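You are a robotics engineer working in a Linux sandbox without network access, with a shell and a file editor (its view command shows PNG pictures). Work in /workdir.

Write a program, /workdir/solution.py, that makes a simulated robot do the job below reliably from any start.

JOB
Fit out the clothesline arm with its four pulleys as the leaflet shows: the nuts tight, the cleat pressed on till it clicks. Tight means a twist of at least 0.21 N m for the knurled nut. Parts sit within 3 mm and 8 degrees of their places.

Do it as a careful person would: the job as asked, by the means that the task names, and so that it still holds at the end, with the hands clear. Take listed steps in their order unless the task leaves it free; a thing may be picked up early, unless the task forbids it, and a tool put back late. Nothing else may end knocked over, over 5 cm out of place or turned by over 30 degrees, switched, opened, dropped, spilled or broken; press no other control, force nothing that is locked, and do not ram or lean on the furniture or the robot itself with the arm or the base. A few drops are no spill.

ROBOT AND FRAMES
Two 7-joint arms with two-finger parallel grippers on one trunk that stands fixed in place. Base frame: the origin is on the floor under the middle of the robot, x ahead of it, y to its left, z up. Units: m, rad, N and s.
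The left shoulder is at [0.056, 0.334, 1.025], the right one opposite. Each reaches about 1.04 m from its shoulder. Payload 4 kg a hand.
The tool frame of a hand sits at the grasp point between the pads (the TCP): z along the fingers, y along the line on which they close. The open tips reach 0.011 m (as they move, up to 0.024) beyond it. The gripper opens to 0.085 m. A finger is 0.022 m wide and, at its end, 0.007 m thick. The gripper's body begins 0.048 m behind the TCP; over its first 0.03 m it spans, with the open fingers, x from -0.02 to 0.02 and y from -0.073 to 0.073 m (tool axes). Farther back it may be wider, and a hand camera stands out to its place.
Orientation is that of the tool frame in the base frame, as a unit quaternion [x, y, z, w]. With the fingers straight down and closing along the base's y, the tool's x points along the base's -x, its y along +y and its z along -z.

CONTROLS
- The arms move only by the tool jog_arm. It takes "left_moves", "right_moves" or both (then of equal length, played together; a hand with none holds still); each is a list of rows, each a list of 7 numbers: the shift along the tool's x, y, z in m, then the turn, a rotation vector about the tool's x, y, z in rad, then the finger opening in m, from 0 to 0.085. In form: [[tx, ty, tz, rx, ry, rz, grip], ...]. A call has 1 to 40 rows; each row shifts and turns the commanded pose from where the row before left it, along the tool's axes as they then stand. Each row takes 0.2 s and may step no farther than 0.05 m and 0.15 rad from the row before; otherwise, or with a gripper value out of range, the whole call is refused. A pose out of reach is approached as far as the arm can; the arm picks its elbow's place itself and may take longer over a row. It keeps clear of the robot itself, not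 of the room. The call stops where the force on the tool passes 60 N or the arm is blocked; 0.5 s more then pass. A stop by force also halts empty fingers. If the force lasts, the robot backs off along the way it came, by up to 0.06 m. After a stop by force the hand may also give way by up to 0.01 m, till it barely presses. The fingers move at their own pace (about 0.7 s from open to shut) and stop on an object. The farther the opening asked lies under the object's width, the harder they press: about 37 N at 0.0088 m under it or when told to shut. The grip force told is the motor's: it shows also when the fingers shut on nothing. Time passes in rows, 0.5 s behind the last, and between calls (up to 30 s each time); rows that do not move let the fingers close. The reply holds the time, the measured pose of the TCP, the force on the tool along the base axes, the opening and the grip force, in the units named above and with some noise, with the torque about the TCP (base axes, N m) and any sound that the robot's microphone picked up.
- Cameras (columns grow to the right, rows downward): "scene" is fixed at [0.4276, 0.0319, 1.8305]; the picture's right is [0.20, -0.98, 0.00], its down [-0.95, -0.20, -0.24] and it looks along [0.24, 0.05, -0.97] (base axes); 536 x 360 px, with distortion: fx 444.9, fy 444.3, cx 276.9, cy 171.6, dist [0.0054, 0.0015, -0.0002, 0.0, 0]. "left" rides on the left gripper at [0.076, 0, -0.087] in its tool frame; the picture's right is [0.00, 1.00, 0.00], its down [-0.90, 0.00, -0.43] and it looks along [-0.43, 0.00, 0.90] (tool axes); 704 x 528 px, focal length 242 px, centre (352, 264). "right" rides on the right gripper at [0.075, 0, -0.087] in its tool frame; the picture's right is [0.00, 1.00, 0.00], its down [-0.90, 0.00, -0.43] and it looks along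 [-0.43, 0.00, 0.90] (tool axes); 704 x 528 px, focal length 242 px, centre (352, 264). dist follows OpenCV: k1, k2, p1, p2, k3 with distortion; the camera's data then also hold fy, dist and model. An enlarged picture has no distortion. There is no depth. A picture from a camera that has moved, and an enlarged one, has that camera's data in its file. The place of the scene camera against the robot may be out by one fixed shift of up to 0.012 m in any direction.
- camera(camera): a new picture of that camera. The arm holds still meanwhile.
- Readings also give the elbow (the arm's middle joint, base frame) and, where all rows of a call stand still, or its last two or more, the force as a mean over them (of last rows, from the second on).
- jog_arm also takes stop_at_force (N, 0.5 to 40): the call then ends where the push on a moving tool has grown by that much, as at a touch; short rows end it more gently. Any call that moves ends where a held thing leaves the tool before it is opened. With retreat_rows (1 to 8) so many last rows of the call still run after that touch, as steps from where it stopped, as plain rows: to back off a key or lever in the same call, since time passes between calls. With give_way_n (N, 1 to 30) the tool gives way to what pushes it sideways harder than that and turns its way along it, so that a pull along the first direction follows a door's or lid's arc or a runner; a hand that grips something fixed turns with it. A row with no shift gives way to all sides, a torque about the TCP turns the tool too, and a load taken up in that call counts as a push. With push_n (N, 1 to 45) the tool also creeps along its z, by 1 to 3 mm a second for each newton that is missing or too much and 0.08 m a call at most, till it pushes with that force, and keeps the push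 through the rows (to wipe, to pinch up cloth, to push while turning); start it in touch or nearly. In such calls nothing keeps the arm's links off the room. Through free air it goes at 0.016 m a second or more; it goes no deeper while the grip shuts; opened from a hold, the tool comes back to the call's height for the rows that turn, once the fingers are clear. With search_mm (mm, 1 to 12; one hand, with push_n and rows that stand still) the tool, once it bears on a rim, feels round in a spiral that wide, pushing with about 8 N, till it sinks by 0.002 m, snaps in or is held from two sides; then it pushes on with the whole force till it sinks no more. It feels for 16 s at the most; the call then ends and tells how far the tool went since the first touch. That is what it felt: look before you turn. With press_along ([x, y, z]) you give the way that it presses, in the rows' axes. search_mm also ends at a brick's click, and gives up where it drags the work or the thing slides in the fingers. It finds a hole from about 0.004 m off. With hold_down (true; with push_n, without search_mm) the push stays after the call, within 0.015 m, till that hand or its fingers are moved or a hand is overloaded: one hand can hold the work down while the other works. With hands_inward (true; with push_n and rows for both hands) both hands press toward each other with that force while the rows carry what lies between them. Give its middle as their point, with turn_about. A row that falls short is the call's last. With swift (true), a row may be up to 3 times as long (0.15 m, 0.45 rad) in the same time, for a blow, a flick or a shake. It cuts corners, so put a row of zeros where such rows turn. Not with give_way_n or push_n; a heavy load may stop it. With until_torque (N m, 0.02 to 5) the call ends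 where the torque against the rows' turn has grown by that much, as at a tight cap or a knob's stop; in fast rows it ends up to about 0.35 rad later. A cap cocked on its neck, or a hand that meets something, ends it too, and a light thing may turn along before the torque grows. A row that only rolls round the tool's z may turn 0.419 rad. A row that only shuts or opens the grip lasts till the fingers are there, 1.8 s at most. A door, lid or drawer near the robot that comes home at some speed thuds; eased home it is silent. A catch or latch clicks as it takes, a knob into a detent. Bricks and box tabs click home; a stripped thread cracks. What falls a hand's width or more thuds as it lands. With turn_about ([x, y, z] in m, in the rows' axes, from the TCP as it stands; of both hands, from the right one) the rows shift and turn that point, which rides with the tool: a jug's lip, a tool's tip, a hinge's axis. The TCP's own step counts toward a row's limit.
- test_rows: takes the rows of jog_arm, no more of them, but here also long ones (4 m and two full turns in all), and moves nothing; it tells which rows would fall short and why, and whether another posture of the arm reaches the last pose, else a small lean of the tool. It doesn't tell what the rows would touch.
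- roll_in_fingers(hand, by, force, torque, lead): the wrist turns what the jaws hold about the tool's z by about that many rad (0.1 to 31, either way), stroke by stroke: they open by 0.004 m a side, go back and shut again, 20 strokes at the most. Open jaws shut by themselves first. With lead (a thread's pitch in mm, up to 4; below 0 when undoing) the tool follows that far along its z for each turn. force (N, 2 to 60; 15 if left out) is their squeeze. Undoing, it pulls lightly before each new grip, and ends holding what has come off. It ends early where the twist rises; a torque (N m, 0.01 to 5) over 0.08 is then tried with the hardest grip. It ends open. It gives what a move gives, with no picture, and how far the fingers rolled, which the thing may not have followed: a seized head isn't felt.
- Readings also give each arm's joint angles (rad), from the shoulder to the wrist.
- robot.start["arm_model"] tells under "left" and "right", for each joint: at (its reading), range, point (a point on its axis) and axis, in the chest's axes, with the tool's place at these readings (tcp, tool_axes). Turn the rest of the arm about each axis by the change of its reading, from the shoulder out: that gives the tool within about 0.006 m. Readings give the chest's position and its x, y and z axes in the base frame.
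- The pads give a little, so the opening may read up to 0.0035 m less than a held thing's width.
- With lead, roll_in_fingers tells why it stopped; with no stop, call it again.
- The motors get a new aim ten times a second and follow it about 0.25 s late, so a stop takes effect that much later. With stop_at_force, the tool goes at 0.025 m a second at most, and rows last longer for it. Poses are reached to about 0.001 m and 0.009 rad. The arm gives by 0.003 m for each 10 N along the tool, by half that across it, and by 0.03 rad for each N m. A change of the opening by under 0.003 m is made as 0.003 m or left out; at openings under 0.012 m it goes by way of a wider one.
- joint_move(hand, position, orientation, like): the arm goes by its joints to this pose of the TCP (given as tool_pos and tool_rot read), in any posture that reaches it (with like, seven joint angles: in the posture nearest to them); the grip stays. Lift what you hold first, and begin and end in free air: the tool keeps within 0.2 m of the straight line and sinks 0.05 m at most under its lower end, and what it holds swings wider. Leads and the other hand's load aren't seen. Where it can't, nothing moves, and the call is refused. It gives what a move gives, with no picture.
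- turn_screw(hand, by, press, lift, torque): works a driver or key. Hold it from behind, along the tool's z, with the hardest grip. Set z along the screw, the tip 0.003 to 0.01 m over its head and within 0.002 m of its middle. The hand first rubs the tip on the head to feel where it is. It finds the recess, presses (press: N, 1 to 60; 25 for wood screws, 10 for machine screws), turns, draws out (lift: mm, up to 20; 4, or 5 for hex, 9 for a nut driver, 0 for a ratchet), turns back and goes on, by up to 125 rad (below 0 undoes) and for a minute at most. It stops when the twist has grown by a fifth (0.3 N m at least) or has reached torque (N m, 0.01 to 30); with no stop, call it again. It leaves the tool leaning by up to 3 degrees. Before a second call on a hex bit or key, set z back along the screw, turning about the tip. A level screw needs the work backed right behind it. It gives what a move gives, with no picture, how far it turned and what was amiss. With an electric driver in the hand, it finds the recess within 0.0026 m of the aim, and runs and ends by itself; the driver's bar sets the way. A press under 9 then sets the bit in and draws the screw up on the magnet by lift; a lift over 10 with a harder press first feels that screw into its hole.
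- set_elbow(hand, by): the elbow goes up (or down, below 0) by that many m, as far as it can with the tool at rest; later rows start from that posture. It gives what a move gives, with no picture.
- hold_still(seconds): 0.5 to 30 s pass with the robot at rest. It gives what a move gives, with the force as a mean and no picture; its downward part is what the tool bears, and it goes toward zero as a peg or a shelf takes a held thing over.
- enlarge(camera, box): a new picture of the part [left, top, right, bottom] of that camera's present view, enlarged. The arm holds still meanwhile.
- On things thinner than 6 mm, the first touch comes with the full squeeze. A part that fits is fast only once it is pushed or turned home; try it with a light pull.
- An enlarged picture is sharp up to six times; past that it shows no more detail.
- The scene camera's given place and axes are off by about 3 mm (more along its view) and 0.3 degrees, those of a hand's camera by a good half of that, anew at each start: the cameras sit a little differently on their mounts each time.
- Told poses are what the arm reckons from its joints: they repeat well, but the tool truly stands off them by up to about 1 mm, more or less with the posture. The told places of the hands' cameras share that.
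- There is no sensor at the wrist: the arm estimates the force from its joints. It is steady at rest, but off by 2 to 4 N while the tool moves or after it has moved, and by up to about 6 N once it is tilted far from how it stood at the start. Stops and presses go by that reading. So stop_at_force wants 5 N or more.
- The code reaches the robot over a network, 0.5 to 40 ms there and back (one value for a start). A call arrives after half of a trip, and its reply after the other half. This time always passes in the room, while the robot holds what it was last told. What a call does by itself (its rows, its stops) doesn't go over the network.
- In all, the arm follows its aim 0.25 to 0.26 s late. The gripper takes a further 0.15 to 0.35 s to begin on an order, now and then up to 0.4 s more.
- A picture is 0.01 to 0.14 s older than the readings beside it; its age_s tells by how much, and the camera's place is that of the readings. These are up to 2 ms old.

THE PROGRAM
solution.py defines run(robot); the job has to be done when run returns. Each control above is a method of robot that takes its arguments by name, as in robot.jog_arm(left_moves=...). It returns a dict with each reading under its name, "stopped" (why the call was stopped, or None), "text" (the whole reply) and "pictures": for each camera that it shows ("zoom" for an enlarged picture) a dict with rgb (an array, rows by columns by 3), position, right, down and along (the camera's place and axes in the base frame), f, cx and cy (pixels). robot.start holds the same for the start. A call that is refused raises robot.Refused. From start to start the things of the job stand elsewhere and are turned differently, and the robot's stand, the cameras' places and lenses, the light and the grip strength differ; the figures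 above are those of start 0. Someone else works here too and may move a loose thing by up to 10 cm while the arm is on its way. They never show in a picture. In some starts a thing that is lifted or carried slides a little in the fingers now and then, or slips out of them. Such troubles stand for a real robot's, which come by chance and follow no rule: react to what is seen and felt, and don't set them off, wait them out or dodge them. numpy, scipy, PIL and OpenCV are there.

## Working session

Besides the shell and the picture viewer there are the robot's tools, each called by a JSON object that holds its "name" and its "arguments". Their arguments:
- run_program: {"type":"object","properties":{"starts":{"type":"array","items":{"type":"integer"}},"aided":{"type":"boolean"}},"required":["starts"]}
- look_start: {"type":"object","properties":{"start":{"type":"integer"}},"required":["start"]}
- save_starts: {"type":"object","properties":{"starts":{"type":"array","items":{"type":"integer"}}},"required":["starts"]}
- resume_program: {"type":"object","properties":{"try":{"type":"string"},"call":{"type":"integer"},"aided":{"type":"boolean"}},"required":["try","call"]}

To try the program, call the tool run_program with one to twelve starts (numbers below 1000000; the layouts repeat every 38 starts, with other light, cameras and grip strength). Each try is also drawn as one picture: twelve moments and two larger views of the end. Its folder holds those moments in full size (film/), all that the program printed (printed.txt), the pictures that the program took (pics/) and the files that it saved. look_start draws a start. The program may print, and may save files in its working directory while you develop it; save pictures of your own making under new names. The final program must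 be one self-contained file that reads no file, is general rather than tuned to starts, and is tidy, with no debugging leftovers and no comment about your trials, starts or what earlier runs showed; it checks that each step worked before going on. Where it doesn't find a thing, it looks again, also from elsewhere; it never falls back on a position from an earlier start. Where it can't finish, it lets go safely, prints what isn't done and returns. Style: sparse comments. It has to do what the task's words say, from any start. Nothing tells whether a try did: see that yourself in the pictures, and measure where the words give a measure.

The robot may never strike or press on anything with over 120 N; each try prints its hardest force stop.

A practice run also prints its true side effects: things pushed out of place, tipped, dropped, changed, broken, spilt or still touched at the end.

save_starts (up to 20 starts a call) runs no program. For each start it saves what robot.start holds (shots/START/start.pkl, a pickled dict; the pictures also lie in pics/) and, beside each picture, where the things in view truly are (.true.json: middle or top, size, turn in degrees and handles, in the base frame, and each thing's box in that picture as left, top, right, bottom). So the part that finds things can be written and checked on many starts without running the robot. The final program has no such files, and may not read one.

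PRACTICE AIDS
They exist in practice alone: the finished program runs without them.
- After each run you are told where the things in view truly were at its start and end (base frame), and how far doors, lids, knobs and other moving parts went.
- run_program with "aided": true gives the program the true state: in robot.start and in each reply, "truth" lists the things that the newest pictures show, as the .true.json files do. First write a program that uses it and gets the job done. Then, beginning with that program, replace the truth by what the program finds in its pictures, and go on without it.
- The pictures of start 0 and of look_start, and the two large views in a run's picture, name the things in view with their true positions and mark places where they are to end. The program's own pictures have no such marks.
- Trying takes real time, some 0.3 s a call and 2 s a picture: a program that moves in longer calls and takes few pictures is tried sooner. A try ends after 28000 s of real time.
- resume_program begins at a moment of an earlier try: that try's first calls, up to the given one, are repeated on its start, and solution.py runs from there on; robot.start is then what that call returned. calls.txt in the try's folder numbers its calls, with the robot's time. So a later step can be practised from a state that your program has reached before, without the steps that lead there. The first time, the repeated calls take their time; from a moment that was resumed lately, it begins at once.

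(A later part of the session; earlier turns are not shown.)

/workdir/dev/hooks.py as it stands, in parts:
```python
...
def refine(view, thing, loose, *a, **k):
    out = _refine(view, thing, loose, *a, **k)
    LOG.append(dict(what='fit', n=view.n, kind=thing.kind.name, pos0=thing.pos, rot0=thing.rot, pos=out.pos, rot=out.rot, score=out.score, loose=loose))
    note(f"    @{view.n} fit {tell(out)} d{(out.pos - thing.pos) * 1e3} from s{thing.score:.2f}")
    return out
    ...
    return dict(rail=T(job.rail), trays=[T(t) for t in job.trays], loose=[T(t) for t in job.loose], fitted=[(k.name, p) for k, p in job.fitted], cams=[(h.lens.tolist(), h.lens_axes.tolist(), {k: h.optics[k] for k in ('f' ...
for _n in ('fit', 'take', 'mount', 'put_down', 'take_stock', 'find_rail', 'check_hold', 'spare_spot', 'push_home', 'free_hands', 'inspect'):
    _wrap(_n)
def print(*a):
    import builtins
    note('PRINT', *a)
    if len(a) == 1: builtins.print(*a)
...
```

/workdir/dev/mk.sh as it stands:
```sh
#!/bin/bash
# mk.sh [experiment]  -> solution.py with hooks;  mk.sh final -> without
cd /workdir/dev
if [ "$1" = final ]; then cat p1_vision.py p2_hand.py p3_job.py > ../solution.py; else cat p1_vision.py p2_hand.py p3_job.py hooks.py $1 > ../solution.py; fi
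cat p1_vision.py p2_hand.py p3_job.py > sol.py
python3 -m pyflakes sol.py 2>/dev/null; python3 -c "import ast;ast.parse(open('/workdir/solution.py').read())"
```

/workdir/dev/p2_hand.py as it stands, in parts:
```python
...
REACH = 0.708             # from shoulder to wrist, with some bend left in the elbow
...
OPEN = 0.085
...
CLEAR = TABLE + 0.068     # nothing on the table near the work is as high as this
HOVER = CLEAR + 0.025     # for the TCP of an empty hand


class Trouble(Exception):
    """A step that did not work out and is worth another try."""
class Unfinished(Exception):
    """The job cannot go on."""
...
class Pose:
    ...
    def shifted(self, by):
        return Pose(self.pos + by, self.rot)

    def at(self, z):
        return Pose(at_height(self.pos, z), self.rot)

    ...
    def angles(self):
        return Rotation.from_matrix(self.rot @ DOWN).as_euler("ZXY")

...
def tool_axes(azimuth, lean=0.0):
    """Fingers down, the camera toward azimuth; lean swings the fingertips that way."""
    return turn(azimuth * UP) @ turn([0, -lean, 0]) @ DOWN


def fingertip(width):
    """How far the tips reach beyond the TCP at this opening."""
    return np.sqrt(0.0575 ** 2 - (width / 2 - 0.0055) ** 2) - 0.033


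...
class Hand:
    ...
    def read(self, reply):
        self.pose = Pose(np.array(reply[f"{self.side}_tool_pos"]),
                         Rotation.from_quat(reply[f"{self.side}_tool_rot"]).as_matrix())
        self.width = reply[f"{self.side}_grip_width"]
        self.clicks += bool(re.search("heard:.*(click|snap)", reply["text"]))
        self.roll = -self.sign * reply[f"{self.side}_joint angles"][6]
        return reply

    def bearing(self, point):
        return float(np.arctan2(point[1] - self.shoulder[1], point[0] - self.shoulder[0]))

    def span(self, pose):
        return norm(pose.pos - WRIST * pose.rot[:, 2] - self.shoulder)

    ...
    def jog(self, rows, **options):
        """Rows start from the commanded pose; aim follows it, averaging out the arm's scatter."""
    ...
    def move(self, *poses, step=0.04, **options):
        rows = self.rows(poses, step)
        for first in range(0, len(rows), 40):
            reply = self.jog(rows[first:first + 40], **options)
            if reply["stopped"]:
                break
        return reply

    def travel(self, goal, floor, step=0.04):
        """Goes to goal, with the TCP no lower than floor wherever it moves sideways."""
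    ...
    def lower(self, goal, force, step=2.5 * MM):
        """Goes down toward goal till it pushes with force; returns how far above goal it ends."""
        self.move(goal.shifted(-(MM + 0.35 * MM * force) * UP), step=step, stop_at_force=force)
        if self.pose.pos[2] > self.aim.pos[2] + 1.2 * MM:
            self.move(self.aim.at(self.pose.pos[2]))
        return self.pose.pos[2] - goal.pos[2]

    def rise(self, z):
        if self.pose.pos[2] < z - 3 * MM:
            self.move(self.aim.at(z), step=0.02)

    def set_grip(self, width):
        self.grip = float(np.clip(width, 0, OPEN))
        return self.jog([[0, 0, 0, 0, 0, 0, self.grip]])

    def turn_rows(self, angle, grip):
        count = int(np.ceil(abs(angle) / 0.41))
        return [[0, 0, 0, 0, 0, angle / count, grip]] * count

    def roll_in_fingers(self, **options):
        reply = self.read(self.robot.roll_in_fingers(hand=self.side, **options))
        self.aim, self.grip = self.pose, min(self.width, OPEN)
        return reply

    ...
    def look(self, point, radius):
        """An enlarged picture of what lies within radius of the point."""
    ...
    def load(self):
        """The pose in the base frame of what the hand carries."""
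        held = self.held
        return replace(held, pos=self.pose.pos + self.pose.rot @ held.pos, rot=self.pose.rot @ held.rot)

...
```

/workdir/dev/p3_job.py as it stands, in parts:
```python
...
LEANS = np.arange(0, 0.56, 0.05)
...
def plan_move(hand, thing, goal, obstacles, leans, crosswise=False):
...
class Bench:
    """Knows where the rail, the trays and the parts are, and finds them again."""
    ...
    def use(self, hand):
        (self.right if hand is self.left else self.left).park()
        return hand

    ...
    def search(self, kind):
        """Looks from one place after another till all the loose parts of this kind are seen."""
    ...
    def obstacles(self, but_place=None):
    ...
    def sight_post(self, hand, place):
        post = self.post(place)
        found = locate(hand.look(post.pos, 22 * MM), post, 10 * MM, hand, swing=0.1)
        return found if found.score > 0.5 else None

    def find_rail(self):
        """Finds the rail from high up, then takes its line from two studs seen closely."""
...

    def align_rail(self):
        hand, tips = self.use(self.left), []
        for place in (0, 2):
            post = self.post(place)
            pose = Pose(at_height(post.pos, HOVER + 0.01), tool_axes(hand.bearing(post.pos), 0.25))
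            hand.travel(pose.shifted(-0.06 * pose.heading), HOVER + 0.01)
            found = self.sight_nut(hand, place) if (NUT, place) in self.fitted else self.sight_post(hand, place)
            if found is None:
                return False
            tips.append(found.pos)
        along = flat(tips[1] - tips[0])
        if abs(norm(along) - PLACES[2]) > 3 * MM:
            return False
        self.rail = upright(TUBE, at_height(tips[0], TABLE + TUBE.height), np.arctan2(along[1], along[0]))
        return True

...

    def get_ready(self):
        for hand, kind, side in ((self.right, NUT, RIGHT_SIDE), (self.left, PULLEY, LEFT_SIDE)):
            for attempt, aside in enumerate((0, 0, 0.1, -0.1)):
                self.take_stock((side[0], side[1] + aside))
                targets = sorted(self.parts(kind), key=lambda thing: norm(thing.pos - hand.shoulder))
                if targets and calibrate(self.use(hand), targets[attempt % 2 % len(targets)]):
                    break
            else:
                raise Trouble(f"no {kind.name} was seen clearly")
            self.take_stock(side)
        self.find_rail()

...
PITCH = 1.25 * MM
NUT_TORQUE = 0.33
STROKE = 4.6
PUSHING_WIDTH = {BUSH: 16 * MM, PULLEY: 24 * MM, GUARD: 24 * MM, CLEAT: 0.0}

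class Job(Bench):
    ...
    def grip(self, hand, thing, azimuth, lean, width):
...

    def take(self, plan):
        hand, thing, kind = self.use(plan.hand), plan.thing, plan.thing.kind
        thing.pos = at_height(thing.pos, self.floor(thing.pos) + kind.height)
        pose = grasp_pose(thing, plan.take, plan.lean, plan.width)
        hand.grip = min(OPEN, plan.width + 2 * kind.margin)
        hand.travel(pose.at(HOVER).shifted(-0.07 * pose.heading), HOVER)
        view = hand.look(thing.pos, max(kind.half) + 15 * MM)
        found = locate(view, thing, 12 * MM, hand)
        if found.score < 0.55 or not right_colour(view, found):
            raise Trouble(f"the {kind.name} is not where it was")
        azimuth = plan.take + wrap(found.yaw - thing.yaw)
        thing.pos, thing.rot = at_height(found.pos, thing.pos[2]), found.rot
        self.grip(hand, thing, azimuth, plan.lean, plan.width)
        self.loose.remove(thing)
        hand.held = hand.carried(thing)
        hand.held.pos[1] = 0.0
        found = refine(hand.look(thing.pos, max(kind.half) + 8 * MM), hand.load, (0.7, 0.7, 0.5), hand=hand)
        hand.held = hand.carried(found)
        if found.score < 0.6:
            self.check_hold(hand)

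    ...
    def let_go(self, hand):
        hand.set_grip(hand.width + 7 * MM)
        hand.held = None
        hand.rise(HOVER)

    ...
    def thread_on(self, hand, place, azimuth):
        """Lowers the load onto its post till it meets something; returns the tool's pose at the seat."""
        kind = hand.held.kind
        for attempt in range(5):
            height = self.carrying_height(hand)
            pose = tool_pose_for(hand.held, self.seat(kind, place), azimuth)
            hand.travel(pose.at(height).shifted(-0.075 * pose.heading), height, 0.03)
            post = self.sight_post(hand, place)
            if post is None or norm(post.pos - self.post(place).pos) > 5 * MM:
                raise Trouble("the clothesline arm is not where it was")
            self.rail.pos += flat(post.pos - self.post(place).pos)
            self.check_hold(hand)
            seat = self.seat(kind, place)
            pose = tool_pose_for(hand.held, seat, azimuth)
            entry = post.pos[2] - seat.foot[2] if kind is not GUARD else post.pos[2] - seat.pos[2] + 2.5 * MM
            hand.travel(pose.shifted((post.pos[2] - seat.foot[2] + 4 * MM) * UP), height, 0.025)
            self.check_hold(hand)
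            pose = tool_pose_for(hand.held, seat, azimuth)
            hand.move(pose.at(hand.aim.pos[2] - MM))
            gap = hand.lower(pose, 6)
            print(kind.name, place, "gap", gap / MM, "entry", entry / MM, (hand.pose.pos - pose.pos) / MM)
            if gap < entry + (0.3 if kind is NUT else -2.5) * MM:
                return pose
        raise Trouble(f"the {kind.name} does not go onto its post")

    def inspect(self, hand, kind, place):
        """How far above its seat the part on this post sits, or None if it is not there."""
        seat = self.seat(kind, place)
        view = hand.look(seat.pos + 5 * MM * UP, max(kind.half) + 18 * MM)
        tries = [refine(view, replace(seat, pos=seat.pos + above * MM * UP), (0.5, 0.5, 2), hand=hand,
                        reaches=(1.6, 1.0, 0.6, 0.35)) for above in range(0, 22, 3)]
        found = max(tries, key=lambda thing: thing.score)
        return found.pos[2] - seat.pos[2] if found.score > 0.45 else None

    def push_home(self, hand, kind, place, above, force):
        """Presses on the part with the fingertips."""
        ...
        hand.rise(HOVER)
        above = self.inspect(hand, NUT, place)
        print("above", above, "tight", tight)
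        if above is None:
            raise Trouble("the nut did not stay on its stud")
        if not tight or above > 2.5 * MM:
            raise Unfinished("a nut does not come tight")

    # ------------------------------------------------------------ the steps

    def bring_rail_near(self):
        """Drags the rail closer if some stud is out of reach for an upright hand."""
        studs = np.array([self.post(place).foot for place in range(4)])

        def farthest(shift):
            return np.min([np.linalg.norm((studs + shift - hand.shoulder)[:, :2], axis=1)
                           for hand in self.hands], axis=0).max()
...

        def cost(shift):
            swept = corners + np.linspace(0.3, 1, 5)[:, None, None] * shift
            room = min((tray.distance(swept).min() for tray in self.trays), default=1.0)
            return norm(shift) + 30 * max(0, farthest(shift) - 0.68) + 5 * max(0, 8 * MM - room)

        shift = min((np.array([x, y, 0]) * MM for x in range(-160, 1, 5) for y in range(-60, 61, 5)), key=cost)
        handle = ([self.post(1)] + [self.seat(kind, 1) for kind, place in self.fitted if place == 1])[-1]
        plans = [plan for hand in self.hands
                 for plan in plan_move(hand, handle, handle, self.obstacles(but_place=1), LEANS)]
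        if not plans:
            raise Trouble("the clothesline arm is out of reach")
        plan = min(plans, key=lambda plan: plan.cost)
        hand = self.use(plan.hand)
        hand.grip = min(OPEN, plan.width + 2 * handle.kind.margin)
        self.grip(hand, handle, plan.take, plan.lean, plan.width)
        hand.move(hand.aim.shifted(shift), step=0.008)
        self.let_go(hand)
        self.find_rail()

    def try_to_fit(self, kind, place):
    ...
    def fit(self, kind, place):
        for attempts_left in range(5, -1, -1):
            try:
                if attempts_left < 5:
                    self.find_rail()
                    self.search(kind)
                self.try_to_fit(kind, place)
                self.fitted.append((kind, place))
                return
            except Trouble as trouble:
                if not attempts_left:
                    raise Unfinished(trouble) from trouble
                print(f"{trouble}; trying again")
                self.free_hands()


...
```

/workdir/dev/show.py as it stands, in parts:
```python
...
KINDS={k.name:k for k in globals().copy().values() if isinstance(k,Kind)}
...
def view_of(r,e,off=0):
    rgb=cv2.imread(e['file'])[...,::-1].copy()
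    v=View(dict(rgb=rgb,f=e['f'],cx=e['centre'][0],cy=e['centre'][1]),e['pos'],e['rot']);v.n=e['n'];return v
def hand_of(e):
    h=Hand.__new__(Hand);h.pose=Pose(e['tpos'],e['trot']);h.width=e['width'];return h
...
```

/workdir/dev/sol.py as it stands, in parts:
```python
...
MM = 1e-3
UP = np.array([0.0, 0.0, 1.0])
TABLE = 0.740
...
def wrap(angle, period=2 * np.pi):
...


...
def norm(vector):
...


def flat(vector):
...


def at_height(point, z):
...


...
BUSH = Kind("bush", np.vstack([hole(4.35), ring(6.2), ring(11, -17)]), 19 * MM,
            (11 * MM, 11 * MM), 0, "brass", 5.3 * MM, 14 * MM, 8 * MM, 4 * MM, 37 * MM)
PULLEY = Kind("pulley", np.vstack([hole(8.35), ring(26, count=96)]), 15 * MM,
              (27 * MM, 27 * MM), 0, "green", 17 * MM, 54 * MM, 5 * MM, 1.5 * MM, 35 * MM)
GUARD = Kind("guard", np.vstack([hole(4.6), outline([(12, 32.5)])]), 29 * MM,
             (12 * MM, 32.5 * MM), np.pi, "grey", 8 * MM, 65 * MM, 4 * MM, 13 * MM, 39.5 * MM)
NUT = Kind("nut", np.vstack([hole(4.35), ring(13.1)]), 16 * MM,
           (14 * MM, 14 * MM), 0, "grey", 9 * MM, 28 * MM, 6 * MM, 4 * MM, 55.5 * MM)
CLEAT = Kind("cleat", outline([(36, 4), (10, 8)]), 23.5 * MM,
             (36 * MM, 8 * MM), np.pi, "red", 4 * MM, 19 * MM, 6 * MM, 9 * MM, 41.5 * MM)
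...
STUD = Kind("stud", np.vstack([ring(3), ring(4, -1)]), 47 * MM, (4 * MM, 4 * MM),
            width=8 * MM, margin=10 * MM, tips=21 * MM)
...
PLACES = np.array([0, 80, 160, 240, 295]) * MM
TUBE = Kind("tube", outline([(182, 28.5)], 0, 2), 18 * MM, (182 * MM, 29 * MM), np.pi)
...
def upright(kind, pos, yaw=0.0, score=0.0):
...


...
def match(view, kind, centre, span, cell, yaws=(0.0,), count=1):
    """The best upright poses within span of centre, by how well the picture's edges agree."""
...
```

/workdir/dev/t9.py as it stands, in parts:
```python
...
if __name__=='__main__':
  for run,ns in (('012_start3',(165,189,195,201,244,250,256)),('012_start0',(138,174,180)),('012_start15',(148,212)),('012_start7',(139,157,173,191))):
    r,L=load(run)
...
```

```bash
cd /workdir/runs && grep -h " roll " 012_start7/notes.txt | sed 's/T\[.*{/ {/' | cut -c1-260; cd ../dev && python3 - <<'E'
s=open('p2_hand.py').read()
s=s.replace('''HOVER = CLEAR + 0.025     # for the TCP of an empty hand
''','''HOVER = CLEAR + 0.025     # for the TCP of an empty hand
GIVE = 0.8 * MM           # of the outstretched arm, for each newton
''')
s=s.replace('''        self.move(goal.shifted(-(MM + 0.35 * MM * force) * UP), step=step, stop_at_force=force)
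        if self.pose.pos[2] > self.aim.pos[2] + 1.2 * MM:
            self.move(self.aim.at(self.pose.pos[2]))
        return self.pose.pos[2] - goal.pos[2]
''','''        self.move(goal.shifted(-(MM + GIVE * force) * UP), step=step, stop_at_force=force)
        self.ease_off()
        return self.pose.pos[2] - goal.pos[2]

    def bear_down(self, goal, force):
        """Like lower, step by step, for more force than the arm stops at."""
        rest = self.force
        self.move(self.aim.shifted(-0.6 * GIVE * force * UP), step=4 * MM, stop_at_force=40)
        for _ in range(16):
            if self.force - rest > force or self.pose.pos[2] < goal.pos[2]:
                break
            if self.move(self.aim.shifted(-3 * MM * UP), stop_at_force=40)["stopped"]:
                break
        self.ease_off()
        return self.pose.pos[2] - goal.pos[2]

    def ease_off(self):
        if self.pose.pos[2] > self.aim.pos[2] + 1.2 * MM:
            self.move(self.aim.at(self.pose.pos[2]))
''')
s=s.replace('''        self.width = reply[f"{self.side}_grip_width"]
''','''        self.width = reply[f"{self.side}_grip_width"]
        self.force = reply[f"{self.side}_ft_force"][2]
''')
open('p2_hand.py','w').write(s)

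s=open('p3_job.py').read()
a=s.index('    def align_rail(self):'); b=s.index('    def get_ready(self):')
s=s[:a]+'''    def stand_over(self, place):
        """Brings a camera over this post and returns its hand."""
        post = self.post(place)
        hand = self.use(self.left if norm(flat(post.pos - self.left.shoulder)) < 0.8 else self.right)
        pose = Pose(at_height(post.pos, HOVER + 0.01), tool_axes(hand.bearing(post.pos), 0.25))
        hand.travel(pose.shifted(-0.06 * pose.heading), HOVER + 0.01)
        return hand

    def align_rail(self):
        tips = {}
        for place in (0, 2, 1, 3):
            hand = self.stand_over(place)
            found = self.sight_post(hand, place) or self.sight_part(hand, NUT, place, 8 * MM)
            if found is not None:
                tips[place] = found.pos
            if len(tips) == 2:
                first, last = sorted(tips)
                along = flat(tips[last] - tips[first])
                if abs(norm(along) - PLACES[last] + PLACES[first]) > 3 * MM:
                    return False
                origin = tips[first] - PLACES[first] * along / norm(along)
                self.rail = upright(TUBE, at_height(origin, TABLE + TUBE.height), np.arctan2(along[1], along[0]))
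                return True
        return False

    def sight_part(self, hand, kind, place, span=1.5 * MM):
        """The part of this kind that is on the post, at its seat or stuck above it, or None."""
        seat = self.seat(kind, place)
        view = hand.look(seat.pos + 5 * MM * UP, max(kind.half) + 18 * MM)
        tries = []
        for above in np.arange(0, 17, 2.5) * MM:
            rough = match(view, kind, seat.pos + above * UP, span, 0.5 * MM, (seat.yaw,))[0]
            tries.append(refine(view, rough, (0.5, 0.5, 1), (0.03, 0.03), hand, reaches=(2.0, 1.4, 1.0, 0.6, 0.35)))
        found = max(tries, key=lambda thing: thing.score - 20 * abs(thing.pos[2] - seat.pos[2]) / 5)
        return found if found.score > 0.55 else None

'''+s[b:]
a=s.index('    def inspect(self, hand'); b=s.index('    # ------------------------------------------------------------ the steps')
s=s[:a]+'''    def push_home(self, hand, kind, place, above, firmly):
        """Presses on the part with both fingertips; returns how far above its seat it ends."""
        seat, width = self.seat(kind, place), PUSHING_WIDTH[kind]
        top = seat.foot + FLANGE * UP if kind is BUSH else seat.pos
        plans = []
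        for other in self.hands:
            for lean in LEANS:
                axes = tool_axes(other.bearing(top), lean)
                pose = Pose(top + 11 * MM * np.sin(lean) * UP - fingertip(width) * axes[:, 2], axes)
                if other.span(pose.shifted(0.02 * UP)) < REACH + 5 * MM:
                    plans.append((lean + 0.12 * (other is not hand), other, pose))
        if not plans:
            raise Trouble(f"the {kind.name} is out of reach")
        _, hand, pose = min(plans, key=lambda plan: plan[0])
        self.use(hand).set_grip(width)
        hand.travel(pose.shifted((max(above, 0) + 5 * MM) * UP), HOVER)
        gap = hand.lower(pose, 36)
        if firmly and (gap > MM or kind is CLEAT):
            gap = hand.bear_down(pose.shifted(-2 * MM * UP), 52) - 2 * MM
        hand.rise(HOVER)
        return gap

    def see_home(self, hand, kind, place, gap):
        """Makes sure that the part is on its post and right down; gap is what the hand has felt."""
        for attempt in range(4):
            found, seat = self.sight_part(hand, kind, place), self.seat(kind, place)
            if found is None:
                raise Trouble(f"the {kind.name} did not stay on its post")
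            above = found.pos[2] - seat.pos[2] + 0.5 * max(kind.half) * norm(found.rot[:2, 2])
            print("above", above / MM, "gap", gap / MM, "clicks", self.clicks())
            if gap < 1.3 * MM and above < 2.8 * MM and (kind is not CLEAT or self.clicks()):
                return
            if kind is NUT or attempt == 3:
                raise Unfinished(f"the {kind.name} does not go home")
            gap = self.push_home(hand, kind, place, max(above, gap), firmly=attempt > 0)
            hand = self.stand_over(place)

    def clicks(self):
        return sum(hand.clicks for hand in self.hands)

    def mount(self, plan, place):
        hand, kind = plan.hand, plan.thing.kind
        for other in self.hands:
            other.clicks = 0
        pose = self.thread_on(hand, place, plan.put)
        if kind is NUT:
            self.run_down(hand, place)
            return self.tighten(hand, place)
        for force in (24, 32) if kind is CLEAT else ():
            if not self.clicks():
                hand.lower(pose, force)
        gap = hand.pose.pos[2] - pose.pos[2]
        self.let_go(hand)
        return self.see_home(hand, kind, place, gap)

    def run_down(self, hand, place):
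        """Spins the nut most of the way down in long strokes."""
        firm, slack = NUT.width - 3 * MM, NUT.width + 8 * MM
        to_go = 2 * np.pi * (STUD.height + NUT.height - NUT.seat - 1.6 * MM) / PITCH
        stroke = STROKE / 2 + wrap(hand.aim.angles[0] - hand.bearing(self.post(place).pos))
        hand.held = None
        while to_go > 1:
            stroke = min(stroke, to_go)
            to_go -= stroke
            back = min(STROKE, max(to_go, 3.0))
            rows = ([[0, 0, 0, 0, 0, 0, firm], [0, 0, PITCH * stroke / (2 * np.pi), 0, 0, 0, firm]]
                    + hand.turn_rows(stroke, firm) + [[0, 0, 0, 0, 0, 0, slack]] + hand.turn_rows(-back, slack))
            hand.grip = slack
            if hand.jog(rows)["stopped"]:
                break
            stroke = back

    def tighten(self, hand, place):
        """Turns the nut between the jaws on till it takes the torque."""
        for _ in range(5):
            reply = hand.roll_in_fingers(by=31, lead=PITCH / MM, torque=NUT_TORQUE)
            tight = "torque asked" in (reply["stopped"] or "")
            if tight:
                break
        hand.rise(HOVER)
        self.see_home(hand, NUT, place, 0.0)
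        if not tight:
            raise Unfinished("a nut does not come tight")

    def take_up_again(self, kind, place):
        """Finishes a part that is on its post already; False if there is none."""
        hand = self.stand_over(place)
        found = self.sight_part(hand, kind, place)
        if found is None:
            return False
        if kind is NUT:
            nut = upright(NUT, found.pos)
            plan = self.plan_grip(nut, place, (0.0,))
            self.grip(plan.hand, nut, plan.take, 0.0, NUT.width)
            self.tighten(plan.hand, place)
        else:
            self.see_home(hand, kind, place, 0.0)
        return True

'''+s[b:]
s=s.replace('''        plans = [plan for hand in self.hands
                 for plan in plan_move(hand, handle, handle, self.obstacles(but_place=1), LEANS)]
        if not plans:
            raise Trouble("the clothesline arm is out of reach")
        plan = min(plans, key=lambda plan: plan.cost)
        hand = self.use(plan.hand)
        hand.grip = min(OPEN, plan.width + 2 * handle.kind.margin)
        self.grip(hand, handle, plan.take, plan.lean, plan.width)
''','''        plan = self.plan_grip(handle, 1, LEANS)
        hand = plan.hand
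        self.grip(hand, handle, plan.take, plan.lean, plan.width)
''')
s=s.replace('''    def take(self, plan):''','''    def plan_grip(self, thing, place, leans):
        """Readies the hand that best grips what stands at this place of the rail."""
        plans = [plan for hand in self.hands
                 for plan in plan_move(hand, thing, thing, self.obstacles(but_place=place), leans)]
        if not plans:
            raise Trouble(f"the {thing.kind.name} is out of reach")
        plan = min(plans, key=lambda plan: plan.cost)
        self.use(plan.hand).grip = min(OPEN, plan.width + 2 * thing.kind.margin)
        return plan

    def take(self, plan):''')
s=s.replace('''            if gap < entry + (0.3''','''            if gap < -3.5 * MM:
                raise Trouble(f"the {kind.name} found no seat")
            if gap < entry + (0.3''')
s=s.replace('''                if attempts_left < 5:
                    self.find_rail()
                    self.search(kind)
                self.try_to_fit(kind, place)
''','''                if attempts_left == 5:
                    self.try_to_fit(kind, place)
                else:
                    self.find_rail()
                    if not self.take_up_again(kind, place):
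                        self.search(kind)
                        self.try_to_fit(kind, place)
''')
s=s.replace('''PUSHING_WIDTH = {BUSH: 16 * MM, PULLEY: 24 * MM, GUARD: 24 * MM, CLEAT: 0.0}''','''FLANGE = 2 * MM
PUSHING_WIDTH = {BUSH: 16 * MM, PULLEY: 16 * MM, GUARD: 12 * MM, CLEAT: 0.0}''')
s=s.replace("key=lambda thing: thing.score - 20 * abs(thing.pos[2] - seat.pos[2]) / 5)","key=lambda thing: thing.score - 0.01 * abs(thing.pos[2] - seat.pos[2]) / MM)")
open('p3_job.py','w').write(s)
s=open('hooks.py').read()
s=s.replace("'free_hands', 'inspect')","'free_hands', 'sight_part', 'take_up_again')")
open('hooks.py','w').write(s)
E
./mk.sh; cat > t10.py <<'E'
from show import *
import time
for run in ('012_start7','012_start15','012_start0','012_start3'):
    r,log=load(run)
    L=open(r+'/notes.txt').read().split('\n')
    st=[e for e in log if e['what']=='state']
    for l in L:
        if not l.startswith('INSPECT'): continue
        n=int(l.split('[')[1].split(']')[0])+1; name,place=l.split(']')[1].split(); place=int(place)
        e=[e for e in log if e['what']=='view' and e['n']==n][0]
        f0=[f for f in log if f['what']=='fit' and f['n']==n][0]
        v=view_of(r,e); h=hand_of(e); h.look=lambda *a:v
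        out=[]
        K=[BUSH,PULLEY,GUARD,NUT,CLEAT]; k=KINDS[name]
        for kk in ([k]+([K[K.index(k)+1]] if K.index(k)<3 else [])):
            b=Bench.__new__(Bench); yaw=np.arctan2(f0['rot0'][1,0],f0['rot0'][0,0])
            b.seat=lambda kind,place:upright(kind,at_height(f0['pos0'],TABLE+kind.seat),yaw)
            t=time.time(); f=b.sight_part(h,kk,place)
            out.append(None if f is None else f"{kk.name} {(f.pos-b.seat(kk,0).pos)/MM} tilt {np.degrees(norm(f.rot[:2,2])):.1f} s{f.score:.2f} {time.time()-t:.1f}s")
        print(run[9:],n,name,place,out)
E
python3 t10.py
```

```text
  #280 roll l n0 t449.2 r914 p[577.8 214.8 807.5] w41.6 F[-1.3  1.5 -0.4]  {'by': 31, 'lead': 1.25, 'torque': 0.33} the twist at the wrist rose to the torque asked for ['fingers rolled: 3.508', 'strokes: 3', 'stopped: the twist at the wrist rose to the torque 
  #316 roll l n0 t580.2 r1289 p[590.4 136.1 807.1] w41.2 F[ 1.4  2.4 -0.7]  {'by': 31, 'lead': 1.25, 'torque': 0.33} the twist at the wrist rose to the torque asked for ['fingers rolled: 4.224', 'strokes: 4', 'stopped: the twist at the wrist rose to the torque
  #340 roll r n0 t694.1 r1650 p[604.5  58.5 807.8] w41.2 F[-2.3  2.3 -0.1]  {'by': 31, 'lead': 1.25, 'torque': 0.33} the twist at the wrist rose to the torque asked for ['fingers rolled: 3.997', 'strokes: 4', 'stopped: the twist at the wrist rose to the torque
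  #363 roll r n0 t802.6 r2013 p[618.3 -20.7 806.8] w41.2 F[-1.3 -0.2 -1. ]  {'by': 31, 'lead': 1.25, 'torque': 0.33} the twist at the wrist rose to the torque asked for ['fingers rolled: 4.328', 'strokes: 4', 'stopped: the twist at the wrist rose to the torque
7 60 bush 0 ['bush [0.65 0.17 1.89] tilt 0.5 s0.82 0.2s', None]
7 91 bush 1 ['bush [ 0.42  0.15 -0.3 ] tilt 0.2 s0.78 0.2s', None]
7 107 bush 2 ['bush [ 0.42  0.11 -0.15] tilt 0.3 s0.79 0.2s', None]
7 123 bush 3 ['bush [ 0.83 -0.41  1.56] tilt 0.4 s0.76 0.2s', None]
7 140 pulley 0 ['pulley [0.2  0.08 0.  ] tilt 0.3 s0.85 0.2s', None]
7 158 pulley 1 ['pulley [ 0.38  0.55 -0.3 ] tilt 0.5 s0.83 0.2s', None]
7 174 pulley 2 ['pulley [ 0.54 -0.12 -0.27] tilt 0.7 s0.90 0.2s', None]
7 192 pulley 3 ['pulley [ 1.8  -1.08  0.6 ] tilt 0.4 s0.92 0.2s', None]
7 209 guard 0 ['guard [-0.23 -1.02  0.24] tilt 3.7 s0.81 0.3s', None]
7 226 guard 1 ['guard [ 0.24 -0.06  0.35] tilt 0.5 s0.78 0.2s', None]
7 242 guard 2 ['guard [-0.19  1.24  1.88] tilt 0.8 s0.81 0.2s', None]
7 258 guard 3 ['guard [ 0.02 -0.1   0.51] tilt 0.4 s0.78 0.2s', None]
7 282 nut 0 ['nut [-0.36  1.76 -0.23] tilt 0.4 s0.97 0.2s']
7 318 nut 1 ['nut [-1.38  0.27 -0.07] tilt 0.2 s0.95 0.2s']
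7 342 nut 2 ['nut [-0.11 -0.01  0.05] tilt 0.3 s0.94 0.2s']
7 365 nut 3 ['nut [-1.02 -0.59 -0.2 ] tilt 0.2 s0.90 0.2s']
7 383 cleat 4 ['cleat [1.05 0.72 3.47] tilt 3.2 s0.94 0.3s']
15 74 bush 0 ['bush [-0.11 -0.28 -0.01] tilt 0.3 s0.81 0.2s', None]
15 90 bush 1 ['bush [-0.1   0.34  0.14] tilt 0.2 s0.81 0.2s', None]
15 107 bush 2 ['bush [ 0.24  0.28 -0.52] tilt 0.2 s0.84 0.2s', None]
15 124 bush 3 ['bush [0.15 0.03 0.33] tilt 0.3 s0.89 0.2s', None]
15 130 bush 3 ['bush [0.3  0.13 0.25] tilt 0.3 s0.83 0.2s', None]
15 148 pulley 0 ['pulley [-0.94 -0.13  1.5 ] tilt 0.9 s0.83 0.2s', None]
15 154 pulley 0 ['pulley [-0.85 -0.02  1.34] tilt 0.7 s0.83 0.2s', None]
15 160 pulley 0 ['pulley [-0.05 -0.52  0.33] tilt 0.6 s0.89 0.2s', None]
15 176 pulley 1 ['pulley [ 0.52 -0.91  0.11] tilt 0.9 s0.87 0.2s', None]
15 194 pulley 2 ['pulley [ 1.11 -0.03  0.15] tilt 1.6 s0.89 0.2s', None]
15 212 pulley 3 ['pulley [ 1.9  -1.65  9.78] tilt 4.1 s0.71 0.2s', None]
0 72 bush 0 ['bush [-0.02 -0.34 -0.14] tilt 0.6 s0.77 0.2s', None]
0 88 bush 1 ['bush [ 0.08 -0.8  -0.17] tilt 0.6 s0.77 0.2s', None]
0 104 bush 2 ['bush [-0.01 -0.06 -0.  ] tilt 0.7 s0.78 0.2s', None]
0 120 bush 3 ['bush [ 0.42 -1.31  1.52] tilt 0.5 s0.84 0.2s', None]
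0 138 pulley 0 ['pulley [ 0.87 -1.09 -0.4 ] tilt 1.0 s0.85 0.2s', None]
0 156 pulley 1 ['pulley [ 0.93 -1.23 -0.32] tilt 0.8 s0.84 0.2s', None]
0 174 pulley 2 ['pulley [-0.69 -0.03  6.7 ] tilt 1.2 s0.87 0.2s', None]
0 180 pulley 2 ['pulley [-0.11 -0.51  5.87] tilt 8.7 s0.83 0.2s', None]
0 220 pulley 2 ['pulley [-0.1  -1.84 18.77] tilt 1.9 s0.86 0.2s', None]
0 226 pulley 2 ['pulley [ 2.73 -0.25 15.14] tilt 8.5 s0.94 0.3s', None]
3 72 bush 0 ['bush [ 0.46  0.4  -0.15] tilt 0.2 s0.79 0.2s', None]
3 100 bush 1 ['bush [-0.1  -0.32 -0.01] tilt 0.2 s0.78 0.2s', None]
3 131 bush 2 ['bush [ 0.27 -0.31 -0.05] tilt 0.1 s0.78 0.2s', None]
3 147 bush 3 ['bush [ 0.06 -0.5  -0.19] tilt 0.1 s0.74 0.2s', None]
3 165 pulley 0 ['pulley [-0.91  0.15 -0.19] tilt 3.8 s0.83 0.2s', None]
3 171 pulley 0 ['pulley [-0.79  0.01 -0.14] tilt 0.7 s0.86 0.2s', None]
3 189 pulley 1 ['pulley [ 0.94  0.07 10.29] tilt 5.4 s0.84 0.2s', None]
3 195 pulley 1 ['pulley [-1.91  0.95  5.75] tilt 1.3 s0.85 0.2s', None]
3 201 pulley 1 ['pulley [-1.52  1.09  2.88] tilt 0.8 s0.80 0.2s', None]
3 208 pulley 1 ['pulley [ 1.43 -0.05  1.87] tilt 0.5 s0.86 0.2s', None]
3 226 pulley 2 ['pulley [ 1.02 -0.4  -0.32] tilt 0.9 s0.85 0.2s', None]
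3 244 pulley 3 ['pulley [-0.6  -0.03  2.34] tilt 2.0 s0.84 0.2s', None]
3 250 pulley 3 ['pulley [-0.93  0.11  2.54] tilt 2.7 s0.85 0.2s', None]
3 256 pulley 3 ['pulley [-0.74 -0.35  2.28] tilt 7.3 s0.79 0.2s', None]
3 263 pulley 3 ['pulley [ 1.62 -0.8   3.76] tilt 6.9 s0.89 0.2s', None]
```

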